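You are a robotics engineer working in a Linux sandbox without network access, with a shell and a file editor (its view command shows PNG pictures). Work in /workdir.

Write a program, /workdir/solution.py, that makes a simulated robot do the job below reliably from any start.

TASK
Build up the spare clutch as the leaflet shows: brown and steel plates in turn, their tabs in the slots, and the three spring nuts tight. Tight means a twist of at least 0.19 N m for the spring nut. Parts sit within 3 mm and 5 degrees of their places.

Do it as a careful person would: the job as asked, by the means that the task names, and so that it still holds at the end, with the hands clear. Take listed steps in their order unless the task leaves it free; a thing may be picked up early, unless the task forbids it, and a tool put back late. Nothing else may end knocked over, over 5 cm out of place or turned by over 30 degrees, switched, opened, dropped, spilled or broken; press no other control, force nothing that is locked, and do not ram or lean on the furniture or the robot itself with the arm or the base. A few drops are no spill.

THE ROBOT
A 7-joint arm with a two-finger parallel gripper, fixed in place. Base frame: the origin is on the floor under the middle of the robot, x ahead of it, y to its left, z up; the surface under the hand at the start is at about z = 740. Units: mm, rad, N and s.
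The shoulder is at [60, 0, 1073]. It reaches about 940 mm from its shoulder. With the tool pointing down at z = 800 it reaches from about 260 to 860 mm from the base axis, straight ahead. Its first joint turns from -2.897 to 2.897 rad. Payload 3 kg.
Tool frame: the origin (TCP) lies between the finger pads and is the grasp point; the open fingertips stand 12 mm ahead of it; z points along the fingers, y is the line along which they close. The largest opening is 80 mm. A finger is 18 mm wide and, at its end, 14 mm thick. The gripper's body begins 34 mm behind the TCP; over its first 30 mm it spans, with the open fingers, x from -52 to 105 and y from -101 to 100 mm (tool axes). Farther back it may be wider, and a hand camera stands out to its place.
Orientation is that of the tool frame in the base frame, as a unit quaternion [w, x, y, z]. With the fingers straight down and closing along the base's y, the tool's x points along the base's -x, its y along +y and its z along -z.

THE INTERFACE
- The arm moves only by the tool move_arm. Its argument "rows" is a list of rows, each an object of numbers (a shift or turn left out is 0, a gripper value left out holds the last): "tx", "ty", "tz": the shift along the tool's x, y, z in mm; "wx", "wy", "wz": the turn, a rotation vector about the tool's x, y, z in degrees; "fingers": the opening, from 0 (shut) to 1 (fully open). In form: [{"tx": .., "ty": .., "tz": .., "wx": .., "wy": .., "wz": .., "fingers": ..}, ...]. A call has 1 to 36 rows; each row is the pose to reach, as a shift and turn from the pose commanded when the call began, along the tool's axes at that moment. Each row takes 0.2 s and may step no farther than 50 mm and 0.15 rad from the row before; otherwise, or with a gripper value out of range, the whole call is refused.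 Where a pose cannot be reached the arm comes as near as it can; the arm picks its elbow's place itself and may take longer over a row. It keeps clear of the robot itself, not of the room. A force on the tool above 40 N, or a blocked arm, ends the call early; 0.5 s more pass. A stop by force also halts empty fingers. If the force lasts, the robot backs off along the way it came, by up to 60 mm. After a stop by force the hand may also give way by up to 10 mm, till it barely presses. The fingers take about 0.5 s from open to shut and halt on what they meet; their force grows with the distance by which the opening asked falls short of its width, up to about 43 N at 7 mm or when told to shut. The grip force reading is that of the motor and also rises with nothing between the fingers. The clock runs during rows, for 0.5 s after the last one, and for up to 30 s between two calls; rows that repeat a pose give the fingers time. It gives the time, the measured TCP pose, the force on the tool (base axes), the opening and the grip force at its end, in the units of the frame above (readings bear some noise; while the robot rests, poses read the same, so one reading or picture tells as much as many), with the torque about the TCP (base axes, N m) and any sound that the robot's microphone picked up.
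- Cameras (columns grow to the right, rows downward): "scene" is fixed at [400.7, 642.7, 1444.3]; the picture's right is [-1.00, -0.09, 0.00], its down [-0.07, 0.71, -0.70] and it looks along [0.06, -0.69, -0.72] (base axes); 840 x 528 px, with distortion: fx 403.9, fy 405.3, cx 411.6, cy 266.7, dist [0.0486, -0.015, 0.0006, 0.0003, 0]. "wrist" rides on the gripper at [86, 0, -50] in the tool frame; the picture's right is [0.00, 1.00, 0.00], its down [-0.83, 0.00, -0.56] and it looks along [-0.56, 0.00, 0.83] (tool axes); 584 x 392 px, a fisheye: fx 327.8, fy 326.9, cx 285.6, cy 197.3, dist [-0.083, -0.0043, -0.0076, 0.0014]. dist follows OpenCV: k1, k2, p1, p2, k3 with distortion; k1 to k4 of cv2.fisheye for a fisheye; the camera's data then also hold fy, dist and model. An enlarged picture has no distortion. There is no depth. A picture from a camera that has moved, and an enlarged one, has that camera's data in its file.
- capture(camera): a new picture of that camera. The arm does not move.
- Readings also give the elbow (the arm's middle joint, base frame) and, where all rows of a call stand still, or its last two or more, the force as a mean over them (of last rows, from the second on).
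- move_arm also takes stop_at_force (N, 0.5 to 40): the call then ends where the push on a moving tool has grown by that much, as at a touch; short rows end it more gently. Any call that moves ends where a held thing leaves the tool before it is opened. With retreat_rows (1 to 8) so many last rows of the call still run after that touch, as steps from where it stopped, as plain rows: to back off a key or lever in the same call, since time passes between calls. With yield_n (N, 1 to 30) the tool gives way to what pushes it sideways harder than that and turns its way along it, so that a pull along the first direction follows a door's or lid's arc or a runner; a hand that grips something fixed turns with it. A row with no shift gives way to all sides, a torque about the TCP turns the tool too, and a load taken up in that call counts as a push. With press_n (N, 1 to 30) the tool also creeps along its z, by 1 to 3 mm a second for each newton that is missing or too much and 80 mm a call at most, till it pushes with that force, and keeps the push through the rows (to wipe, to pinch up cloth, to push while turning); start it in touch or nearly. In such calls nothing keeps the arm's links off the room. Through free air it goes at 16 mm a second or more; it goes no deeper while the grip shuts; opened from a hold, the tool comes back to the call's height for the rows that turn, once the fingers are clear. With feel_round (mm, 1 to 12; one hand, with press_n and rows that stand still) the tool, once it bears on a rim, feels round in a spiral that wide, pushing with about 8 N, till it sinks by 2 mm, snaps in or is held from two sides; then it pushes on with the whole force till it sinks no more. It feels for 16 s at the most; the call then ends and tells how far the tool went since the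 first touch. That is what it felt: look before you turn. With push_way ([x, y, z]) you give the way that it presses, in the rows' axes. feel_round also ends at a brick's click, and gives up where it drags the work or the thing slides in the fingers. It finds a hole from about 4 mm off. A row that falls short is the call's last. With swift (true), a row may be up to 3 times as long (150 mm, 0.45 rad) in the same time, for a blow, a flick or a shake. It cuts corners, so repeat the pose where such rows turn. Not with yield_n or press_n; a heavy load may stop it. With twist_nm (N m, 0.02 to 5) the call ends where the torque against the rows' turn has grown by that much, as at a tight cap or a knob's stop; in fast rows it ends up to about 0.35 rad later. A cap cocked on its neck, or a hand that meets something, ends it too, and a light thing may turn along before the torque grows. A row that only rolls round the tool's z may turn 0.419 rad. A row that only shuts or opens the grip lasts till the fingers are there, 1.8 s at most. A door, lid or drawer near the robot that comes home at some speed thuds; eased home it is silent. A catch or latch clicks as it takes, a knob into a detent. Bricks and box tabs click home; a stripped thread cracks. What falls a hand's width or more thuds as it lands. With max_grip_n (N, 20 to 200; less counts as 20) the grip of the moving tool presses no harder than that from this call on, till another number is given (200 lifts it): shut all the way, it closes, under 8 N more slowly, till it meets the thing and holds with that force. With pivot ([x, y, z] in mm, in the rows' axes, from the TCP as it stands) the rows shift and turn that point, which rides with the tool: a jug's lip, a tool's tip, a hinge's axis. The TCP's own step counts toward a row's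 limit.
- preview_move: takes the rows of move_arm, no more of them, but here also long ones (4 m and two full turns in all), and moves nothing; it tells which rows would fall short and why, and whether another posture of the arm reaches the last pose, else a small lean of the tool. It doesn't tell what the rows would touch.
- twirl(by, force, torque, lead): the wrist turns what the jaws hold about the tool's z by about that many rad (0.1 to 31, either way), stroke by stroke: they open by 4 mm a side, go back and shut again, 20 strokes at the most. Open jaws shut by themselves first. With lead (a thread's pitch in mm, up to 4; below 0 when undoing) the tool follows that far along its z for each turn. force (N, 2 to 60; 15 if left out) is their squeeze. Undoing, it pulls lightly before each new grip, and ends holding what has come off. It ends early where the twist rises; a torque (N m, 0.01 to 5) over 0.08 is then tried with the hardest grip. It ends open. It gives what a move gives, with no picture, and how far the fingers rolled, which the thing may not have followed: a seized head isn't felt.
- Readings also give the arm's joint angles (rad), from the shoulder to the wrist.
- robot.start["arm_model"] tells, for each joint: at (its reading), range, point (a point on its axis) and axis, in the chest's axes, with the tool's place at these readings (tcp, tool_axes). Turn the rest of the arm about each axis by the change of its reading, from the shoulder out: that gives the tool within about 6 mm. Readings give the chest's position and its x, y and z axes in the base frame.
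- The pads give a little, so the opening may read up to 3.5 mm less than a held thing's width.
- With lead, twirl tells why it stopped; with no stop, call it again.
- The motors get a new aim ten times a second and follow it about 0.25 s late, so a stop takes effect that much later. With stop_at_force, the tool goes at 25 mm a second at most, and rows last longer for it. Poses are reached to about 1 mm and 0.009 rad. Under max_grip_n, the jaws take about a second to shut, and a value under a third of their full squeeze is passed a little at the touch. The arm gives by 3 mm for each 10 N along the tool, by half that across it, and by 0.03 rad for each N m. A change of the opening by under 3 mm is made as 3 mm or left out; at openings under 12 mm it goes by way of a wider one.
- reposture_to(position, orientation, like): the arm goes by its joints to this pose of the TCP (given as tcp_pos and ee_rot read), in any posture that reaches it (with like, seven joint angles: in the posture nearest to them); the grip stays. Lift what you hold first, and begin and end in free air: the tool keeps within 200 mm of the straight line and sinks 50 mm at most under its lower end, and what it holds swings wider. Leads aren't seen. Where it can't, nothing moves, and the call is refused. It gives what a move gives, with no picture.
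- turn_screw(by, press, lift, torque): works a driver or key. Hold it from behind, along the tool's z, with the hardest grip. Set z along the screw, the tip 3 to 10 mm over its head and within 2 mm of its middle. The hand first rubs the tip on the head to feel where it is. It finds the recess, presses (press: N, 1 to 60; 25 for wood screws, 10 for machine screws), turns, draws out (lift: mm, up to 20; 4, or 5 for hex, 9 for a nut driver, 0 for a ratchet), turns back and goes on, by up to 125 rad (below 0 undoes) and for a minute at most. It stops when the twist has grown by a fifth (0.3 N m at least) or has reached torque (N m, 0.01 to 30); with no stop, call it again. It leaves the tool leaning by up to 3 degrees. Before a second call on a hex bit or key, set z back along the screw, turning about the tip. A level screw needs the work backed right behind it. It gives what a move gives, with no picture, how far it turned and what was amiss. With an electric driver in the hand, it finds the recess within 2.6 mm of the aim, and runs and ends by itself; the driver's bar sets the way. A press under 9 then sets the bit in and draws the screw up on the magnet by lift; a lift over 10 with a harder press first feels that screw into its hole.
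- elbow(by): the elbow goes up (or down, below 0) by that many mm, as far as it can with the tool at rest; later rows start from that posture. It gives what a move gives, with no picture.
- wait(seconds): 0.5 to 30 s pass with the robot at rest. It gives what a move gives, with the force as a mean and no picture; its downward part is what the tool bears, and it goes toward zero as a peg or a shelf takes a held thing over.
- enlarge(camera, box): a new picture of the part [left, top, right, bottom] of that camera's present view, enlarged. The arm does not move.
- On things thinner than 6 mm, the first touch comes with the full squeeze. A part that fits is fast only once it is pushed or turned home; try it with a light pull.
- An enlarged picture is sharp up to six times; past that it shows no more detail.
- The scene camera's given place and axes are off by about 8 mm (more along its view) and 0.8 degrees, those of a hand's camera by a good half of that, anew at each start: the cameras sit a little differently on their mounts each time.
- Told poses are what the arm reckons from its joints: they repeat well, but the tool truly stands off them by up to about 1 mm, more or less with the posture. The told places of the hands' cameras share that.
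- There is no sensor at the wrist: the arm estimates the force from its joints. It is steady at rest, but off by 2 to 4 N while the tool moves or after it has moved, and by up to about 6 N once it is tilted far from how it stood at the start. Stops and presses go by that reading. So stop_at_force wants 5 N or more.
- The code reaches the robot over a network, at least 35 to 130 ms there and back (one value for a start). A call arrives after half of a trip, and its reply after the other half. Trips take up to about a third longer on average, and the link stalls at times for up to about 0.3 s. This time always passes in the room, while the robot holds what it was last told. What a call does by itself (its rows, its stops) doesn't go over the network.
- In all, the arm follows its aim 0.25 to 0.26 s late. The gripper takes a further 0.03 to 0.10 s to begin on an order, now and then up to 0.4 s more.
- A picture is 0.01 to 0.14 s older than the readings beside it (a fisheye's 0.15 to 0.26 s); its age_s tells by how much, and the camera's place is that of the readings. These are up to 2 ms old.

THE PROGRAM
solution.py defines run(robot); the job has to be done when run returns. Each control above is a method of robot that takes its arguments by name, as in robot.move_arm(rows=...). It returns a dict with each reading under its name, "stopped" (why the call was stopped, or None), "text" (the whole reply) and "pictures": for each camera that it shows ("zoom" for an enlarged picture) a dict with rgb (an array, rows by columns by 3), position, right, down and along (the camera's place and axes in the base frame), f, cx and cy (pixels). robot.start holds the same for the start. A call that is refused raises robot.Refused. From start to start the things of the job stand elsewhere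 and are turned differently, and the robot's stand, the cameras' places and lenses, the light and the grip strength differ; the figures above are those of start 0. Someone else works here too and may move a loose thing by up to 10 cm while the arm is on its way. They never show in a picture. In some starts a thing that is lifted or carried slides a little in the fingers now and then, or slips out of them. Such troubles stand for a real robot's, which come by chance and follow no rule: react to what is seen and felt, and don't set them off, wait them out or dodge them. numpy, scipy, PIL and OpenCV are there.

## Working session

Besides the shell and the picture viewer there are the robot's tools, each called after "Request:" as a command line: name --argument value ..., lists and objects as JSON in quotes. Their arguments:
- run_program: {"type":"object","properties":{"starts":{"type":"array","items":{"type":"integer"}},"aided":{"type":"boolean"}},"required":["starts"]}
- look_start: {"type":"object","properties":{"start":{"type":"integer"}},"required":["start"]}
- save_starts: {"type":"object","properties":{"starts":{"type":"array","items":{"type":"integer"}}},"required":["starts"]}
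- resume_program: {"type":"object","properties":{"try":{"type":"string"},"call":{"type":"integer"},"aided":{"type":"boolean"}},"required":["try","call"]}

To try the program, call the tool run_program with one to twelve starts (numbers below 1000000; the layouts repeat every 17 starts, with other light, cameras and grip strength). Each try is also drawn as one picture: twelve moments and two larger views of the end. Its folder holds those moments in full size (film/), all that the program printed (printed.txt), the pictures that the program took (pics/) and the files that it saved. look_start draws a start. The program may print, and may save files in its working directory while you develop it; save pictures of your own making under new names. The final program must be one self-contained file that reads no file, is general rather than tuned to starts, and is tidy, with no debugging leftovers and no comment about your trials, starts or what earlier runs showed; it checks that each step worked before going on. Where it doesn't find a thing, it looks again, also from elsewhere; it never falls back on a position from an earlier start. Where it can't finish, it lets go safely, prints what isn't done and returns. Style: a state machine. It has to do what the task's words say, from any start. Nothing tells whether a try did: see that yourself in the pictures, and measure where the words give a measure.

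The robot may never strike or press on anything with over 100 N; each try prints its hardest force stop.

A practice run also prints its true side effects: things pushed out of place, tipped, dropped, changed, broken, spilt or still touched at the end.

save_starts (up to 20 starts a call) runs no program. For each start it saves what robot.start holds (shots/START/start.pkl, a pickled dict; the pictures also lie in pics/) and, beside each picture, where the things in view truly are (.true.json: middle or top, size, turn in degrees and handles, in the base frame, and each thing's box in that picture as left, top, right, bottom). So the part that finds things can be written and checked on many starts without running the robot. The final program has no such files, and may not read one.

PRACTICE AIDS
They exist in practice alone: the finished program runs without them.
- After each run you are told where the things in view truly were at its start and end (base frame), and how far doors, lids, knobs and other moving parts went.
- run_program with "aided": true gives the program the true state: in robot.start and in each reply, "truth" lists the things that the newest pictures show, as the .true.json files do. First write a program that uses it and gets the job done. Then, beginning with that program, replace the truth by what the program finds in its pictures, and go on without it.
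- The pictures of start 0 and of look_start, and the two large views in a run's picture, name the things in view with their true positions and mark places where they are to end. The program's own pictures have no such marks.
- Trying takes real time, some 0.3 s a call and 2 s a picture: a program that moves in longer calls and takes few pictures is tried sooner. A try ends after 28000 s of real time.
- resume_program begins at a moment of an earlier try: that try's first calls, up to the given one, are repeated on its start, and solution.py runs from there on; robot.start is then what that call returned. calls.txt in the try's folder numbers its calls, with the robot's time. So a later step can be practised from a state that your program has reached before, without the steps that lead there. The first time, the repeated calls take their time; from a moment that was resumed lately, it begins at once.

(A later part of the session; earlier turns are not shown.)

```bash
cd /workdir && cat src/30_*.py
```

```text
# ----------------------------------------------------------------------------------------------
# The shapes of the things, as the edges that a camera sees of them
# ----------------------------------------------------------------------------------------------

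SKIN_STEP = 0.65


def arc(radius, z, count, centre=(0, 0), first=0.0, last=360.0):
    """Edge samples: rows of a point and the edge's direction there."""
    a = np.radians(first + (last - first) * (np.arange(count) + 0.5) / count)
    return np.c_[centre[0] + radius * np.cos(a), centre[1] + radius * np.sin(a), np.full(count, z),
                 -np.sin(a), np.cos(a), np.zeros(count)]


def line(start, end, count):
    start, end = np.array(start, float), np.array(end, float)
    share = (np.arange(count)[:, None] + 0.5) / count
    return np.c_[start + share * (end - start), np.tile(unit(end - start), (count, 1))]


def repeated(edges, times):
    edges = np.vstack(edges)
    rotations = [turn(z=360.0 * k / times) for k in range(times)]
    return np.vstack([np.c_[edges[:, :3] @ r.T, edges[:, 3:] @ r.T] for r in rotations])


def rectangle(x, y, half_x, half_y, z, spacing):
    corners = [(x - half_x, y - half_y, z), (x + half_x, y - half_y, z),
               (x + half_x, y + half_y, z), (x - half_x, y + half_y, z)]
    return np.vstack([line(a, b, max(1, round(math.dist(a, b) / spacing)))
                      for a, b in zip(corners, corners[1:] + corners[:1])])


def cylindrical(points):
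    """Radius, angle from the nearest multiple of 60 degrees, and height."""
    x, y, z = np.moveaxis(points, -1, 0)
    return np.hypot(x, y), np.abs(wrap(np.degrees(np.arctan2(y, x)), 60.0)), z


def slab(x, y, half_x, half_y, height, slope=0.0):
    """Points that cover a rectangle, level or rising along x."""
    u, v = np.mgrid[-half_x:half_x + 0.1:SKIN_STEP, -half_y:half_y + 0.1:SKIN_STEP].reshape(2, -1)
    return np.c_[x + u, y + v, height + slope * u]


class Shape:
    """Sharp edges, upright tubes (x, y, radius, bottom, top) whose outline depends on the viewer,
    a test for points within the body, by which hidden edges are left out, and further top faces."""

    def __init__(self, name, edges, inside=None, tubes=(), tops=(), depth=70.0):
        self.name, self.edges, self.inside, self.tubes, self.tops = name, np.vstack(edges), inside, tubes, tops
        self.radius = np.linalg.norm(self.edges[:, :3], axis=1).max()
        self.steps = np.r_[np.arange(0.8, 6.0, 0.6), np.arange(6.0, depth, 1.5)]

    def skin(self):
        """Points all over the surface."""
        points = list(self.tops)
        if self.inside is not None:
            span = min(self.radius + 1, 68.0)
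            across = np.arange(-span, span, SKIN_STEP, dtype=np.float32)
            heights = np.arange(max(self.edges[:, 2].min(), -10) - 2.45, self.edges[:, 2].max() + 2, SKIN_STEP,
                                dtype=np.float32)
            cells = np.stack(np.meshgrid(across, across, heights), axis=-1)
            solid = self.inside(cells)
            points.append(cells[solid & ~ndimage.binary_erosion(solid)])
        return np.vstack(points)

    def tones(self, view):
        """The image in which to look for the edges."""
        return view.tones

    def outlines(self, eye):
        edges = [self.edges]
        for x, y, radius, bottom, top in self.tubes:
            towards = eye - (x, y, 0)
            side = math.degrees(math.acos(min(1.0, radius / max(math.hypot(*towards[:2]), 1e-6))))
            for angle in (heading(towards) - side, heading(towards) + side):
                foot = polar(radius, angle) + (x, y, 0)
                edges.append(line(foot + bottom * UP, foot + top * UP, 8))
        return np.vstack(edges)

    def seen_from(self, eye):
        edges = self.outlines(eye)
        if self.inside is None:
            return edges
        rays = edges[:, None, :3] + unit(eye - edges[:, :3])[:, None] * self.steps[:, None]
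        return edges[~self.inside(rays).any(axis=1)]


class Coil(Shape):
    """A spring, whose `edges` are the middle lines of its end turns. Only its red outline counts."""

    def tones(self, view):
        return view.redness

    def seen_from(self, eye):
        edges = self.outlines(eye)
        turns, sides = edges[:len(self.edges)], edges[len(self.edges):]
        across = unit(np.cross(turns[:, 3:], eye - turns[:, :3]))
        across *= np.sign((across[:, :2] * turns[:, :2]).sum(axis=1, keepdims=True))
        outer = across[:, 2] * turns[:, 2] > 0
        return np.vstack([sides, np.c_[turns[:, :3] + WIRE_RADIUS * across, turns[:, 3:]][outer]])


# The basket's frame: on its axis, on its floor; slots at multiples of 60 degrees from x, label at +y.
BASKET_FLOOR = 44.0                                     # above the table
BASE_TOP, BASE_HALF = -33.0, 80.0
WALL = (52.9, 57.5, 19.0, 7.5)                          # inner radius, outer radius, height, half a slot
HUB = (31.5, 36.5, 12.0, 7.1)
BOSS_TOP, BOSS_RADIUS = 6.0, 10.6
STUD_ANGLES = (30.0, 150.0, 270.0)
STUDS = [polar(22.0, angle) for angle in STUD_ANGLES]
STUD_SHOULDER, STUD_TOP = 30.5, 46.0
CHAMFER = 1.3


def crown_edges(inner, outer, height, slot):
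    rim = height - CHAMFER
    edges = [arc(radius, z, 12, first=end, last=60 - end) for radius, z, end in (
        (inner, rim, slot), (outer, rim, slot), (inner, 0, slot),
        (inner + CHAMFER, height, slot + 2), (outer - CHAMFER, height, slot + 2))]
    for angle in (slot, 60 - slot):
        edges += [line(polar(inner, angle, 0), polar(inner, angle, rim), 5),
                  line(polar(outer, angle, 0), polar(outer, angle, rim), 5),
                  line(polar(inner, angle, rim), polar(outer, angle, rim), 4),
                  line(polar(inner, angle, 0), polar(outer, angle, 0), 2)]
    return repeated(edges, 6)


def inside_basket(points):
    r, angle, z = cylindrical(points)
    inside = (z < -0.1) & (z > -22) & (r < np.where(z < -8, 67.0, 57.4))
    for inner, outer, height, slot in (WALL, HUB):
        depth = np.minimum(np.minimum(r - inner, outer - r), np.radians(angle - slot) * r)
        inside |= (depth > 0.1) & (z > -1) & (z < height - 0.1) & (z < height - CHAMFER + depth - 0.1)
    inside |= (z > -1) & (z < BOSS_TOP - 0.1) & (r > 4.2) & (r < 9.1)
    for x, y, _ in STUDS:
        thickness = np.where(z < STUD_SHOULDER, 3.8, 2.8)
        inside |= (z > -1) & (z < STUD_TOP - 0.1) & (np.hypot(points[..., 0] - x, points[..., 1] - y) < thickness)
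    return inside


BASKET = Shape(
    "basket",
    [crown_edges(*WALL), crown_edges(*HUB), arc(4.2, BOSS_TOP, 16), arc(3.1, BOSS_TOP - 1.1, 16),
     repeated([line(polar(BOSS_RADIUS, 0, z), polar(BOSS_RADIUS, 60, z), 5) for z in (0, BOSS_TOP)], 6),
     repeated([line((BASE_HALF, -68, BASE_TOP), (BASE_HALF, 68, BASE_TOP), 30)], 4)]
    + [arc(radius, z, 14, stud) for stud in STUDS for radius, z in ((2.0, STUD_TOP), (4.0, STUD_SHOULDER), (4.0, 0))],
    inside_basket,
    [(x, y, radius, bottom, top) for x, y, _ in STUDS
     for radius, bottom, top in ((4.0, 1, STUD_SHOULDER - 1), (3.0, STUD_SHOULDER + 3, STUD_TOP - 2))],
    [slab(0, 0, BASE_HALF, BASE_HALF, BASE_TOP)])

# The plates' frames: on the axis, on the underside; tabs at multiples of 60 degrees from x.
RING_INNER, RING_OUTER = 37.5, 51.8
BROWN_THICKNESS, STEEL_THICKNESS = 3.0, 2.0


def inside_ring(thickness, tab_from, tab_to, half_width):
    def inside(points):
        r, angle, z = cylindrical(points)
        tab = (r > tab_from + 0.2) & (r < tab_to - 0.2) & (r * np.sin(np.radians(angle)) < half_width - 0.2) & (z < 1.95)
        return (tab | (r > RING_INNER + 0.1) & (r < RING_OUTER - 0.1)) & (z > 0.05) & (z < thickness - 0.05)
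    return inside


def tab_edges(root, tip, half_width, z):
    return [line((tip, -half_width, z), (tip, half_width, z), 7)] + [
        line((root, y, z), (tip, y, z), 5) for y in (-half_width, half_width)]


BROWN = Shape(
    "brown plate",
    [arc(38.3, BROWN_THICKNESS, 72), arc(RING_INNER, 0.3, 60),
     repeated([arc(RING_OUTER, z, 12, first=8, last=52) for z in (0, BROWN_THICKNESS)], 6),
     repeated(tab_edges(52.3, 57.5, 6.5, 2.2), 6),
     repeated([line((39.5, y, BROWN_THICKNESS), (50.5, y, BROWN_THICKNESS), 4) for y in (-0.77, 0.77)], 18)],
    inside_ring(BROWN_THICKNESS, 51.0, 57.5, 6.5), depth=8.0)

STEEL = Shape(
    "steel plate",
    [arc(RING_OUTER, z, 84) for z in (0, STEEL_THICKNESS)]
    + [repeated([arc(RING_INNER, z, 10, first=7, last=53) for z in (0, STEEL_THICKNESS)]
                + tab_edges(37.0, 32.45, 3.5, STEEL_THICKNESS), 6)],
    inside_ring(STEEL_THICKNESS, 32.45, 38.0, 3.5), depth=8.0)

# The pressure plate's frame: on the axis, on the underside; its holes lie where the basket's studs do.
COVER_RADIUS, COVER_THICKNESS, KNOB_RADIUS, KNOB_TOP = 51.6, 3.6, 11.5, 20.0


def inside_cover(points):
    r, _, z = cylindrical(points)
    inside = (r < COVER_RADIUS - 0.1) & (z > 0.1) & (z < COVER_THICKNESS - 0.3)
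    for x, y, _ in STUDS:
        inside &= np.hypot(points[..., 0] - x, points[..., 1] - y) > 4.6
    return inside | (r < KNOB_RADIUS - 0.2) & (z > 0.1) & (z < KNOB_TOP - 0.2) & (r + z < KNOB_RADIUS + KNOB_TOP - 1.2)


COVER = Shape(
    "pressure plate",
    [arc(COVER_RADIUS, 0, 72), arc(COVER_RADIUS, 3.4, 72), arc(47.8, 4.9, 48), arc(42.1, 4.9, 48),
     arc(KNOB_RADIUS - 1, KNOB_TOP, 24), arc(KNOB_RADIUS, KNOB_TOP - 1, 24), arc(KNOB_RADIUS, COVER_THICKNESS, 24),
     repeated([line((x, 13, 4.9), (x, 41, 4.9), 8) for x in (-1.0, 1.0)], 3)]
    + [arc(4.5, z, 24, stud) for stud in STUDS for z in (0, COVER_THICKNESS)],
    inside_cover, [(0, 0, KNOB_RADIUS, 5, KNOB_TOP - 1)], depth=45.0)

# The small parts' frames: on the axis, z upwards as they are fitted.
# The pusher's origin is the middle of its head, the spring's its middle, the nut's its underside.
HEAD_RADIUS, HEAD_HALF, STEM_RADIUS, STEM_END = 8.0, 4.6, 3.0, -10.4
SPRING_RADIUS, SPRING_BORE, SPRING_HALF, WIRE_RADIUS = 7.5, 5.1, 9.0, 1.4
FLANGE_RADIUS, FLANGE_TOP, HEX_RADIUS, NUT_TOP, NUT_BORE = 8.5, 1.5, 5.8, 11.0, 3.3


def inside_pusher(points):
    r, _, z = cylindrical(points)
    head = (r < HEAD_RADIUS - 0.1) & (abs(z) < HEAD_HALF - 0.1) & (r + abs(z) < HEAD_RADIUS + HEAD_HALF - 1.1)
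    return head | (r < STEM_RADIUS - 0.1) & (z < 0) & (z > STEM_END + 0.5)


def inside_spring(points):
    r, _, z = cylindrical(points)
    return (r < SPRING_RADIUS - 0.3) & (r > SPRING_BORE + 0.3) & (abs(z) < SPRING_HALF - 0.2)


def inside_nut(points):
    r, angle, z = cylindrical(points)
    hexagon = r * np.cos(np.radians(30 - angle)) < HEX_RADIUS * 0.866 - 0.1
    flange = (r < FLANGE_RADIUS - 0.1) & (z < FLANGE_TOP - 0.1)
    return (z > 0.1) & (z < NUT_TOP - 0.1) & (r > NUT_BORE + 0.1) & (hexagon | flange)


PUSHER = Shape(
    "pusher",
    [arc(radius, z, 28) for radius, z in ((HEAD_RADIUS - 1, HEAD_HALF), (HEAD_RADIUS, HEAD_HALF - 1),
                                          (HEAD_RADIUS, 0.5 - HEAD_HALF), (HEAD_RADIUS - 0.5, -HEAD_HALF))]
    + [arc(STEM_RADIUS, -HEAD_HALF, 14), arc(STEM_RADIUS, STEM_END + 1, 14), arc(STEM_RADIUS - 1, STEM_END, 14)],
    inside_pusher, [(0, 0, HEAD_RADIUS, -3.5, 3), (0, 0, STEM_RADIUS, STEM_END + 1, -HEAD_HALF)], depth=20.0)

SPRING = Coil(
    "spring", [arc(SPRING_RADIUS - WIRE_RADIUS, side * (SPRING_HALF - WIRE_RADIUS), 48) for side in (-1, 1)],
    inside_spring, [(0, 0, SPRING_RADIUS - 0.3, WIRE_RADIUS - SPRING_HALF, SPRING_HALF - WIRE_RADIUS)])

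NUT = Shape(
    "nut",
    [arc(FLANGE_RADIUS, 0, 32), arc(FLANGE_RADIUS, FLANGE_TOP, 32), arc(NUT_BORE, NUT_TOP, 18), arc(NUT_BORE, 0, 18),
     repeated([line(polar(HEX_RADIUS, 0, NUT_TOP), polar(HEX_RADIUS, 60, NUT_TOP), 6),
               line(polar(HEX_RADIUS, 0, FLANGE_TOP), polar(HEX_RADIUS, 60, FLANGE_TOP), 3),
               line(polar(HEX_RADIUS, 0, FLANGE_TOP), polar(HEX_RADIUS, 0, NUT_TOP), 6)], 6)],
    inside_nut, depth=20.0)

# The boards' frames: in the middle of the top face. Fittings are (x, y, half x, half y, height).
BOARD_HALF, BOARD_THICKNESS, RAIL_HEIGHT = 150.0, 9.0, 8.0
PLATE_SEATS = [(73, 73), (-73, -73), (-73, 73), (73, -73)]
SPRING_SEATS = [(75.5, 75), (-71.5, 75)]
PLATE_FITTINGS = [(x + side, y, 3, 49, RAIL_HEIGHT) for x, y in PLATE_SEATS for side in (-28, 28)]
SPRING_FITTINGS = ([(x + side, y, 3, 49, RAIL_HEIGHT) for x, y in SPRING_SEATS for side in (-28, 28)]
                   + [(-119.5, -25, 11.5, 11.5, 12)] + [(x, -25, 4, 4, 8) for x in (-59, -9, 41)]
                   + [(x, -72, 2.8, 2.8, 6) for x in (-119, -71, -23)])


def board_shape(name, fittings):
    edges = [repeated([line((BOARD_HALF, -135, 0), (BOARD_HALF, 135, 0), 60)], 4)]
    edges += [rectangle(*fitting, 5.0) for fitting in fittings]
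    return Shape(name, edges, tops=[slab(0, 0, BOARD_HALF, BOARD_HALF, 0)] + [slab(*fitting) for fitting in fittings])


PLATE_BOARD, SPRING_BOARD = board_shape("plate board", PLATE_FITTINGS), board_shape("spring board", SPRING_FITTINGS)

# The leaflet's frame: in the middle of its foot, x pointing backwards.
LEAFLET_SLOPE = 1.9
LEAFLET = Shape(
    "leaflet",
    [line((x, -205, x * LEAFLET_SLOPE), (x, 205, x * LEAFLET_SLOPE), count) for x, count in ((1, 120), (46, 60))]
    + [line((3, y, 3 * LEAFLET_SLOPE), (50, y, 50 * LEAFLET_SLOPE), count)
       for y, count in ((-210, 45), (-101, 15), (0, 15), (101, 15), (210, 45))],
    tops=[slab(68, 0, 70, 212, 70 * LEAFLET_SLOPE, LEAFLET_SLOPE), slab(166, 0, 28, 212, 266)])


def driver_shape():
    """The nut driver's frame lies in the middle of its axis, x pointing to the socket."""
    profile = [(-115, 0), (-114, 7), (-111, 12.5), (-106, 16), (-99, 17.3), (-63, 17.3), (-48, 16), (-33, 13.3),
               (-25, 13.2), (-16, 14.3), (-11, 13), (-8, 9), (-7, 3.6), (86, 3.6), (93, 6.6), (116, 6.6)]
    edges = [line((x0, side * r0, 0), (x1, side * r1, 0), round(math.hypot(x1 - x0, r1 - r0) / 3))
             for (x0, r0), (x1, r1) in zip(profile, profile[1:]) for side in (-1, 1)]
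    edges += [line((x, -10, z), (x, 10, z), 10) for x, z in ((-99, 14), (-32, 11))]
    points = slab(0, 0, 116, 18, 0)
    heights = np.interp(points[:, 0], *zip(*profile)) ** 2 - points[:, 1] ** 2
    return Shape("nut driver", edges, tops=[(points + np.sqrt(np.abs(heights))[:, None] * UP)[heights > 0]])


DRIVER, DRIVER_AXIS = driver_shape(), 15.0


def fingers_shape(gap):
    """The edges that the hand's camera sees of the fingertips, in the tool's frame."""
    edges = np.vstack([line((8.5, 2, 10), (8.5, 12, 10), 12), line((9, 9.25, -5), (9, 9.25, 8.5), 16),
                       line((9, 1.5, -5.48), (9, 7.5, -5.48), 8), line((-8.3, 1.5, -5.6), (-8.3, 7, -5.6), 8),
                       line((-7, 8.1, -5.6), (8, 8.1, -5.6), 12), line((9, 14.2, -5), (9, 14.1, 8.5), 16)])
    edges[:, 1] += gap / 2
    return Shape("fingers", [edges, edges * (1, -1, 1, 1, -1, 1)])


class Thing:
    """A shape at a pose."""

    def __init__(self, shape, frame):
        self.shape, self.frame = shape, frame

    @property
    def position(self):
        return self.frame[:3, 3]

    @property
    def axis(self):
        return self.frame[:3, 2]

    def skin(self, every=1):
        return apply(self.frame, self.shape.skin[::every])
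```

```bash
cd /workdir && cat src/40_*.py src/45_*.py src/50_*.py
```

```text
# ----------------------------------------------------------------------------------------------
# Pictures
# ----------------------------------------------------------------------------------------------

# Colours as (log red/green, log blue/green) under neutral light.
GREEN, WOOD, BLUE = (-0.34, -0.18), (0.17, -0.35), (-0.31, 0.29)


def camera_pose(picture):
    axes = np.array([picture["right"], picture["down"], picture["along"]]).T
    return pose(picture["position"], Rotation.from_matrix(axes).as_matrix())


def lens_project(lens, local):
    """The pixels of points given in the camera's own frame."""
    k = lens.get("dist")
    if lens.get("model") == "fisheye":
        radius = np.hypot(local[..., 0], local[..., 1]) + 1e-9
        angle = np.arctan2(radius, local[..., 2])
        scale = angle * np.polyval([k[3], k[2], k[1], k[0], 1.0], angle ** 2) / radius
    else:
        scale = 1.0 / np.maximum(local[..., 2], 1e-3)
        if k is not None:
            square = np.minimum((local[..., 0] ** 2 + local[..., 1] ** 2) * scale ** 2, 3.0)
            scale = scale * (1.0 + k[0] * square + k[1] * square ** 2)
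    return local[..., :2] * scale[..., None] * (lens["f"], lens.get("fy", lens["f"])) + (lens["cx"], lens["cy"])


def sample(image, pixels):
    pixels = np.clip(pixels, -1e4, 1e4).astype(np.float32)
    return cv2.remap(image, pixels[..., 0], pixels[..., 1], cv2.INTER_LINEAR, borderMode=cv2.BORDER_REPLICATE)


def chroma(rgb):
    logs = np.log(rgb + 4.0)
    return np.stack([logs[..., 0] - logs[..., 1], logs[..., 2] - logs[..., 1]], axis=-1)


def likeness(colours, colour, spread=0.12):
    return np.exp(-0.5 * (((colours - colour) / spread) ** 2).sum(axis=-1))


def hand_hides(local, gap):
    """Which of these points, given in the tool's frame, lie within the fingers or the hand."""
    x, y, z = abs(local[..., 0]), abs(local[..., 1]) - gap / 2, local[..., 2]
    flare = np.clip(-6.0 - z, 0.0, 19.0) * 0.65
    finger = (x < 9.6 + flare / 7) & (y > -1.6) & (y < 14.8 + flare) & (z < FINGERTIP + 0.5)
    return finger | (x < 25) & (z < -33)


class Grid:
    """A square of cells on a level plane; columns run along x and rows along y."""

    def __init__(self, centre, half, cell):
        self.cell, self.z = cell, centre[2]
        self.count = 2 * math.ceil(half / cell) + 1
        self.corner = np.array(centre[:2], float) - cell * (self.count // 2)

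    def point(self, column, row):
        return np.stack(np.broadcast_arrays(self.corner[0] + self.cell * column, self.corner[1] + self.cell * row,
                                            self.z), axis=-1)

    def points(self):
        return self.point(*np.meshgrid(np.arange(self.count), np.arange(self.count)))


class View:
    """A picture with the camera's pose, and for the hand's camera the tool's pose and opening."""

    def __init__(self, picture, camera, tool=None, gap=None, cast=(0.0, 0.0)):
        self.lens = {key: value for key, value in picture.items() if key != "rgb"}
        self.rgb = np.asarray(picture["rgb"], np.float32)
        self.camera, self.tool, self.gap, self.cast = camera, tool, gap, np.array(cast)
        self.tones = cv2.GaussianBlur(16.0 * np.sqrt(self.rgb), (0, 0), 0.7)
        grain = np.median(np.linalg.norm(self.tones[::3, 2::3] - self.tones[::3, 1:-1:3], axis=-1))
        self.contrast = max(4.0, 2.5 * grain)

    def redness(self):
        red = chroma(cv2.GaussianBlur(self.rgb, (0, 0), 0.7))[..., 0] - np.float32(self.cast[0])
        return 30.0 * np.tanh((cv2.GaussianBlur(red, (0, 0), 0.7)[..., None] - 0.58) / 0.12) * np.ones(3, np.float32)

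    @property
    def eye(self):
        return self.camera[:3, 3]

    def project(self, points):
        return lens_project(self.lens, (points - self.eye) @ self.camera[:3, :3])

    def pixels_per_mm(self, point):
        local = (point - self.eye) @ self.camera[:3, :3]
        return self.lens["f"] / math.sqrt(abs(local[2]) * np.linalg.norm(local))

    def shows(self, points, margin=4):
        """Which points lie within the picture and not behind the hand."""
        height, width = self.rgb.shape[:2]
        pixels = self.project(points)
        shown = (pixels > margin).all(axis=-1) & (pixels < (width - 1 - margin, height - 1 - margin)).all(axis=-1)
        shown &= (points - self.eye) @ self.camera[:3, 2] > 1.0
        if self.tool is not None:
            eye = apply(inverse(self.tool), self.eye)
            ray = apply(inverse(self.tool), points) - eye
            for x in (9.5, 5.0, 0.0, -5.0, -9.5):
                share = (x - eye[0]) / np.minimum(ray[..., 0], -1e-6)
                shown &= (share > 1.0) | ~hand_hides(eye + ray * share[..., None], self.gap)
        return shown

    def flatten(self, image, grid):
        """The image as it falls on the grid's plane, and which cells the picture shows."""
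        points = grid.points()
        blur = 0.45 * grid.cell * self.pixels_per_mm(points[grid.count // 2, grid.count // 2])
        if blur > 0.6:
            image = cv2.GaussianBlur(image, (0, 0), blur)
        return sample(image, self.project(points)), self.shows(points)

    def colours(self, grid):
        rgb, shown = self.flatten(self.rgb, grid)
        return chroma(rgb) - self.cast, shown

    def colours_at(self, points):
        return chroma(sample(cv2.blur(self.rgb, (3, 3)), self.project(points)[None])[0]) - self.cast

    def middle(self, z):
        """The point at this height that lies in the middle of the picture."""
        height, width = self.rgb.shape[:2]
        ray = ((width / 2 - self.lens["cx"]) / self.lens["f"], (height / 2 - self.lens["cy"]) / self.lens["f"], 1.0)
        return self.onto_plane(apply(self.camera, ray), z)

    def onto_plane(self, points, z):
        rays = points - self.eye
        return self.eye + rays * ((z - self.eye[2]) / rays[..., 2:])

    def balance(self):
        """Takes the colour cast from the green of the table."""
        colours = chroma(cv2.blur(self.rgb, (5, 5))[::3, ::3]).reshape(-1, 2)
        green = np.array(GREEN) + (0.05, -0.08)
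        for reach in (0.2, 0.14, 0.1, 0.07):
            near = np.linalg.norm(colours - green, axis=1) < reach
            if near.sum() < 300:
                return
            green = np.median(colours[near], axis=0)
        self.cast = green - GREEN


def visible_edges(shape, frame, view, cover=None):
    """The points and directions of the edges that the view shows of a shape at this pose.
    `cover` tells which points of the room lie within other things that may hide it."""
    edges = shape.seen_from(apply(inverse(frame), view.eye))
    points, directions = apply(frame, edges[:, :3]), edges[:, 3:] @ frame[:3, :3].T
    shown = view.shows(points)
    if cover is not None:
        steps = np.r_[0.8, 1.5, np.arange(2.5, 70.0, 1.5)]
        shown &= ~cover(points[:, None] + unit(view.eye - points)[:, None] * steps[:, None]).any(axis=1)
    return points[shown], directions[shown]


def search(shape, view, frames, reach, cell, keep=1):
    """Slides the shape, from each of these poses, up to `reach` along x and y over the picture and
    scores how well the picture's edges run along the shape's. Gives the best (score, pose) pairs."""
    centre = frames[0][:3, 3]
    half = math.ceil(1.3 * shape.radius / cell) + 2
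    grid = Grid(centre, reach + half * cell, cell)
    tones, shown = view.flatten(shape.tones(view), grid)
    dx, dy = cv2.Sobel(tones, -1, 1, 0, scale=0.25), cv2.Sobel(tones, -1, 0, 1, scale=0.25)
    energy = (dx * dx + dy * dy).sum(axis=-1) + (1.5 * view.contrast) ** 2
    field = np.dstack([(dy * dy - dx * dx).sum(axis=-1), -2 * (dx * dy).sum(axis=-1)]) / energy[..., None]
    field = cv2.GaussianBlur((field * shown[..., None]).astype(np.float32), (0, 0), 0.7)
    found = []
    for frame in frames:
        edges = shape.seen_from(apply(inverse(frame), view.eye))
        points = apply(frame, edges[:, :3])
        flat = view.onto_plane(points, grid.z)
        along = view.onto_plane(points + 0.1 * edges[:, 3:] @ frame[:3, :3].T, grid.z) - flat
        double = 2 * np.arctan2(along[:, 1], along[:, 0])
        cells = np.clip(np.round((flat - centre)[:, :2] / cell).astype(int) + half, 0, 2 * half)
        template = np.zeros((2 * half + 1, 2 * half + 1, 2), np.float32)
        np.add.at(template, (cells[:, 1], cells[:, 0]), np.c_[np.cos(double), np.sin(double)] / len(cells))
        scores = cv2.matchTemplate(field, template, cv2.TM_CCORR)
        row, column = np.unravel_index(scores.argmax(), scores.shape)
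        found.append((float(scores.max()), shifted(frame, grid.point(column + half, row + half) - centre)))
    return sorted(found, key=lambda pair: -pair[0])[:keep]


def nearest_edges(view, tones, points, directions, spread):
    """For each edge sample, the picture's edge next to it: its offset along the sample's normal in
    pixels, how clear it is (0 to 1), and the normals."""
    pixels = view.project(points)
    along = unit(view.project(points + 0.1 * directions) - pixels)
    normals = np.c_[-along[:, 1], along[:, 0]]
    offsets = np.arange(-int(2.5 * spread) - 3, int(2.5 * spread) + 3.1, 0.5)
    across = pixels[:, None] + normals[:, None] * offsets[:, None]
    profile = sum(sample(tones, across + along[:, None] * step) for step in (-2, -1, 0, 1, 2)) / 5
    slope = np.linalg.norm(profile[:, 2:] - profile[:, :-2], axis=2)
    before, peak, after, offsets = slope[:, :-2], slope[:, 1:-1], slope[:, 2:], offsets[2:-2]
    merit = (peak >= before) * (peak > after) * peak ** 2 / (peak ** 2 + view.contrast ** 2)
    merit = merit * np.exp(-0.5 * (offsets / spread) ** 2)
    best = np.arange(len(points)), merit.argmax(axis=1)
    bend = np.minimum(before[best] - 2 * peak[best] + after[best], -1e-6)
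    return offsets[best[1]] + np.clip(0.25 * (before[best] - after[best]) / bend, -0.5, 0.5), merit[best], normals


def refine(shape, views, frame, slack, spreads=(1.5, 1.0, 0.7, 0.5, 0.3, 0.2), cover=None, axes=None):
    """Fits the shape's edges to the pictures, starting from `frame`. `slack` says how far the pose
    is expected to be off, along and about `axes` (the base's, if not given); `spreads` how far from
    each edge to look, round by round. Gives the pose and the share of edges that were found."""
    axes = np.eye(3) if axes is None else axes
    total, quality = np.zeros(6), 0.0
    for index, spread in enumerate(list(spreads) + [spreads[-1]]):
        if index % 3 == 0:
            local = [(apply(inverse(frame), points), directions @ frame[:3, :3])
                     for points, directions in (visible_edges(shape, frame, view, cover) for view in views)]
        normal_matrix = np.diag(1.0 / np.square(slack))
        gradient, merits = -normal_matrix @ total, []
        for view, (points, directions) in zip(views, local):
            if len(points) < 8:
                continue
            points = apply(frame, points)
            pixels = max(1.0, spread * view.pixels_per_mm(frame[:3, 3]))
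            offsets, merit, normals = nearest_edges(view, shape.tones(view), points, directions @ frame[:3, :3].T, pixels)
            slopes = np.stack([((view.project(points + 0.01 * axis) - view.project(points)) * normals).sum(axis=1)
                               for axis in axes.T], axis=1) / 0.01
            jacobian = np.c_[slopes, np.radians(np.cross((points - frame[:3, 3]) @ axes, slopes))]
            weights = merit / (2.0 + 0.5 * pixels) ** 2
            normal_matrix += jacobian.T @ (jacobian * weights[:, None])
            gradient += jacobian.T @ (offsets * weights)
            merits.append(merit)
        if not merits:
            return frame, 0.0
        step = np.linalg.solve(normal_matrix, gradient)
        total += step
        frame = pose(frame[:3, 3] + axes @ step[:3], turn(*(axes @ step[3:])) @ frame[:3, :3])
        quality = float(np.concatenate(merits).mean())
    return frame, quality


class Eye:
    """The hand's camera and its pose on the tool."""

    def __init__(self, robot, arm):
        self.robot, self.arm = robot, arm
        picture = robot.start["pictures"]["wrist"]
        self.lens = {key: value for key, value in picture.items() if key != "rgb"}
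        self.size = np.array(picture["rgb"].shape[1::-1])
        self.mount = inverse(arm.pose) @ camera_pose(picture)
        self.cast = np.zeros(2)

    def view_of(self, picture):
        return View(picture, self.arm.pose @ self.mount, self.arm.pose, self.arm.gap, self.cast)

    def whole(self):
        return self.view_of(self.robot.capture(camera="wrist")["pictures"]["wrist"])

    def zoom(self, centre, radius):
        """An enlarged picture of the ball of this radius about a point."""
        local = apply(inverse(self.arm.pose @ self.mount), centre)
        middle = np.clip(lens_project(self.lens, local), 20, self.size - 20)
        half = max(48.0, self.lens["f"] * math.atan(radius / np.linalg.norm(local)))
        box = np.r_[np.maximum(middle - half, 0), np.minimum(middle + half, self.size - 1)]
        reply = self.robot.enlarge(camera="wrist", box=[int(round(value)) for value in box])
        return self.view_of(reply["pictures"]["zoom"])

    def aimed_at(self, point, distance, yaw, pitch=0.0, rise=0.0):
        """The tool pose at which the camera sees the point from that far, `rise` degrees above the
        middle of its picture."""
        rotation = hand_rotation(yaw, pitch)
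        ray = rotation @ self.mount[:3, :3] @ turn(x=rise) @ UP
        return pose(point - distance * ray - rotation @ self.mount[:3, 3], rotation)


def meeting_point(rays):
    """The point nearest to some lines of sight, each from an eye through a point; if they run alike,
    near the first of these points."""
    matrix, vector = 0.002 * np.eye(3), 0.002 * rays[0][1]
    for eye, point in rays:
        across = np.eye(3) - np.outer(unit(point - eye), unit(point - eye))
        matrix, vector = matrix + across, vector + across @ point
    return np.linalg.solve(matrix, vector)


def locate(shape, views, frames, reach, cell, slack, tries=3, cover=None):
    """Searches the first view from these poses, and fits the best few finds to all views. Gives the
    best pose and its quality."""
    fits = []
    for _, frame in search(shape, views[0], frames, reach, cell, tries):
        rays = [(view.eye, search(shape, view, [frame], 6 * cell if view is views[0] else 10, cell)[0][1][:3, 3])
                for view in views]
        fits.append(refine(shape, views, pose(meeting_point(rays), frame[:3, :3]), slack, cover=cover))
    return max(fits, key=lambda pair: pair[1])


def calibrate(sightings, fingers, mount):
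    """The camera's pose on the tool and the basket's pose in the room. `fingers` is the tool's pose as
    the camera saw it, `sightings` are pairs of a tool pose and the basket's pose as the camera saw it
    from there. Also gives each sighting's misfit."""
    first = sightings[0][0] @ mount @ sightings[0][1]
    marks = np.array([polar(50.0, angle, 15.0) for angle in (0, 90, 180, 270)])
    tips = np.array([(5.0, 49.0, -2.0), (5.0, -49.0, -2.0)])

    def unpack(values):
        return (mount @ pose(values[:3], turn(*values[3:6])),
                pose(first[:3, 3] + values[6:9], turn(z=heading(first[:, 0]) + values[9])))

    def misfits(values):
        camera, basket = unpack(values)
        return np.array([apply(tool @ camera @ seen, marks) - apply(basket, marks) for tool, seen in sightings])

    def residuals(values):
        misfit = misfits(values)
        offsets = misfit.mean(axis=1, keepdims=True)
        return np.r_[offsets.ravel() / 0.35, (misfit - offsets).ravel() / 0.25, values[:3] / 6.0, values[3:6] / 0.6,
                     (apply(unpack(values)[0] @ fingers, tips) - tips).ravel() / 0.1]

    values = optimize.least_squares(residuals, np.zeros(10), loss="soft_l1").x
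    return (*unpack(values), np.linalg.norm(misfits(values), axis=-1).mean(axis=1))


# ----------------------------------------------------------------------------------------------
# Finding the table and the large things on it
# ----------------------------------------------------------------------------------------------

TABLE_GUESS = 740.0


def ring_mean(image, inner, outer):
    """For each cell, the image's mean over the ring between these radii (in cells) round it."""
    radius = np.hypot(*np.mgrid[-int(outer):int(outer) + 1, -int(outer):int(outer) + 1])
    ring = ((radius >= inner) & (radius <= outer)).astype(np.float32)
    return cv2.filter2D(image.astype(np.float32), -1, ring / ring.sum(), borderType=cv2.BORDER_CONSTANT)


def spot_basket(view):
    """Where the picture shows a blue base amid table and boards, and how well (0 to 1)."""
    grid = Grid((450, 150, TABLE_GUESS + BASKET_FLOOR + BASE_TOP), 750, 5.0)
    colours, shown = view.colours(grid)
    blue = likeness(colours, BLUE, 0.15) * shown
    ground = np.maximum(likeness(colours, GREEN), likeness(colours, WOOD)) * shown
    scores = ring_mean(blue, 12, 18) * ring_mean(ground, 22, 28) * (1 - ring_mean(ground, 0, 16)) ** 2
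    row, column = np.unravel_index(scores.argmax(), scores.shape)
    return float(scores.max()), grid.point(column, row) - BASE_TOP * UP


def mosaic(views, grid):
    """The colours on a plane, each cell from the camera nearest to it, and which cells were seen."""
    colours, nearest = np.zeros((grid.count, grid.count, 2)), np.full((grid.count, grid.count), np.inf)
    for view in views:
        seen, shown = view.colours(grid)
        distance = np.where(shown, np.linalg.norm(grid.points() - view.eye, axis=-1), np.inf)
        colours[distance < nearest] = seen[distance < nearest]
        nearest = np.minimum(nearest, distance)
    return colours, np.isfinite(nearest)


def find_table(views, centre):
    """The table top's frame (x pointing away from the robot) and its half depth and half length."""
    grid = Grid(centre, 850, 4.0)
    colours, seen = mosaic(views, grid)
    green = cv2.morphologyEx(np.uint8(seen & (likeness(colours, GREEN) > 0.4)), cv2.MORPH_OPEN, np.ones((7, 7)))
    rows, columns = np.nonzero(green)
    if len(rows) < 5000:
        raise Setback("the table is not to be seen")
    points = grid.point(columns, rows)
    yaw = min(np.arange(-45, 45, 0.5) + heading(centre), key=lambda a: np.ptp(points @ turn(z=a), axis=0)[:2].prod())
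    local = points @ turn(z=yaw)
    return pose(turn(z=yaw) @ (local.min(axis=0) + local.max(axis=0)) / 2, turn(z=yaw)), np.ptp(local, axis=0)[:2] / 2


def nearest_view(views, point):
    return min(views, key=lambda view: flat_distance(view.eye, point) + 1e3 * (not view.shows(point)))


def find_boards(views, table):
    """The poses and the qualities of the fit of the plate board and of the spring board."""
    grid = Grid(table[:3, 3] + BOARD_THICKNESS * UP, 750, 5.0)
    colours, seen = mosaic(views, grid)
    wood = np.float32(seen * (likeness(colours, WOOD, 0.2) - 2 * likeness(colours, GREEN)))
    cells = Grid((0, 0, 0), 1.5 * BOARD_HALF, grid.cell).points()
    yaws = np.arange(0, 90, 3.0)
    scores = np.array([cv2.filter2D(wood, -1, np.float32(np.abs(cells @ turn(z=yaw)).max(axis=-1) < BOARD_HALF),
                                    borderType=cv2.BORDER_CONSTANT) for yaw in yaws])
    fits = []
    for _ in range(2):
        index, row, column = np.unravel_index(scores.argmax(), scores.shape)
        centre = grid.point(column, row)
        scores[:, np.linalg.norm(grid.points() - centre, axis=-1) < 1.9 * BOARD_HALF] = -np.inf
        view = nearest_view(views, centre)
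        frames = [pose(centre, turn(z=yaws[index] + quarter + step))
                  for quarter in (0, 90, 180, 270) for step in (-3, -2, -1, 0, 1, 2, 3)]
        fits.append([locate(shape, [view], frames, 20, 1.5, (4, 4, 0.5, 0.1, 0.1, 2), 2)
                     for shape in (PLATE_BOARD, SPRING_BOARD)])
    return max(((fits[0][0], fits[1][1]), (fits[1][0], fits[0][1])), key=lambda pair: pair[0][1] + pair[1][1])


def find_leaflet(view, table):
    """The pose of the leaflet, which stands facing the robot in the back half of the table."""
    frames = [table @ pose((130, 0, 0), turn(z=yaw)) for yaw in np.arange(-15, 15.1, 1.5)]
    rough = search(LEAFLET, view, frames, 200, 3.0)[0][1]
    frames = [rough @ pose(rotation=turn(z=yaw)) for yaw in np.arange(-4, 4.1, 1.0)]
    return locate(LEAFLET, [view], frames, 40, 1.5, (5, 5, 0.5, 0.1, 0.1, 2), 2)
```

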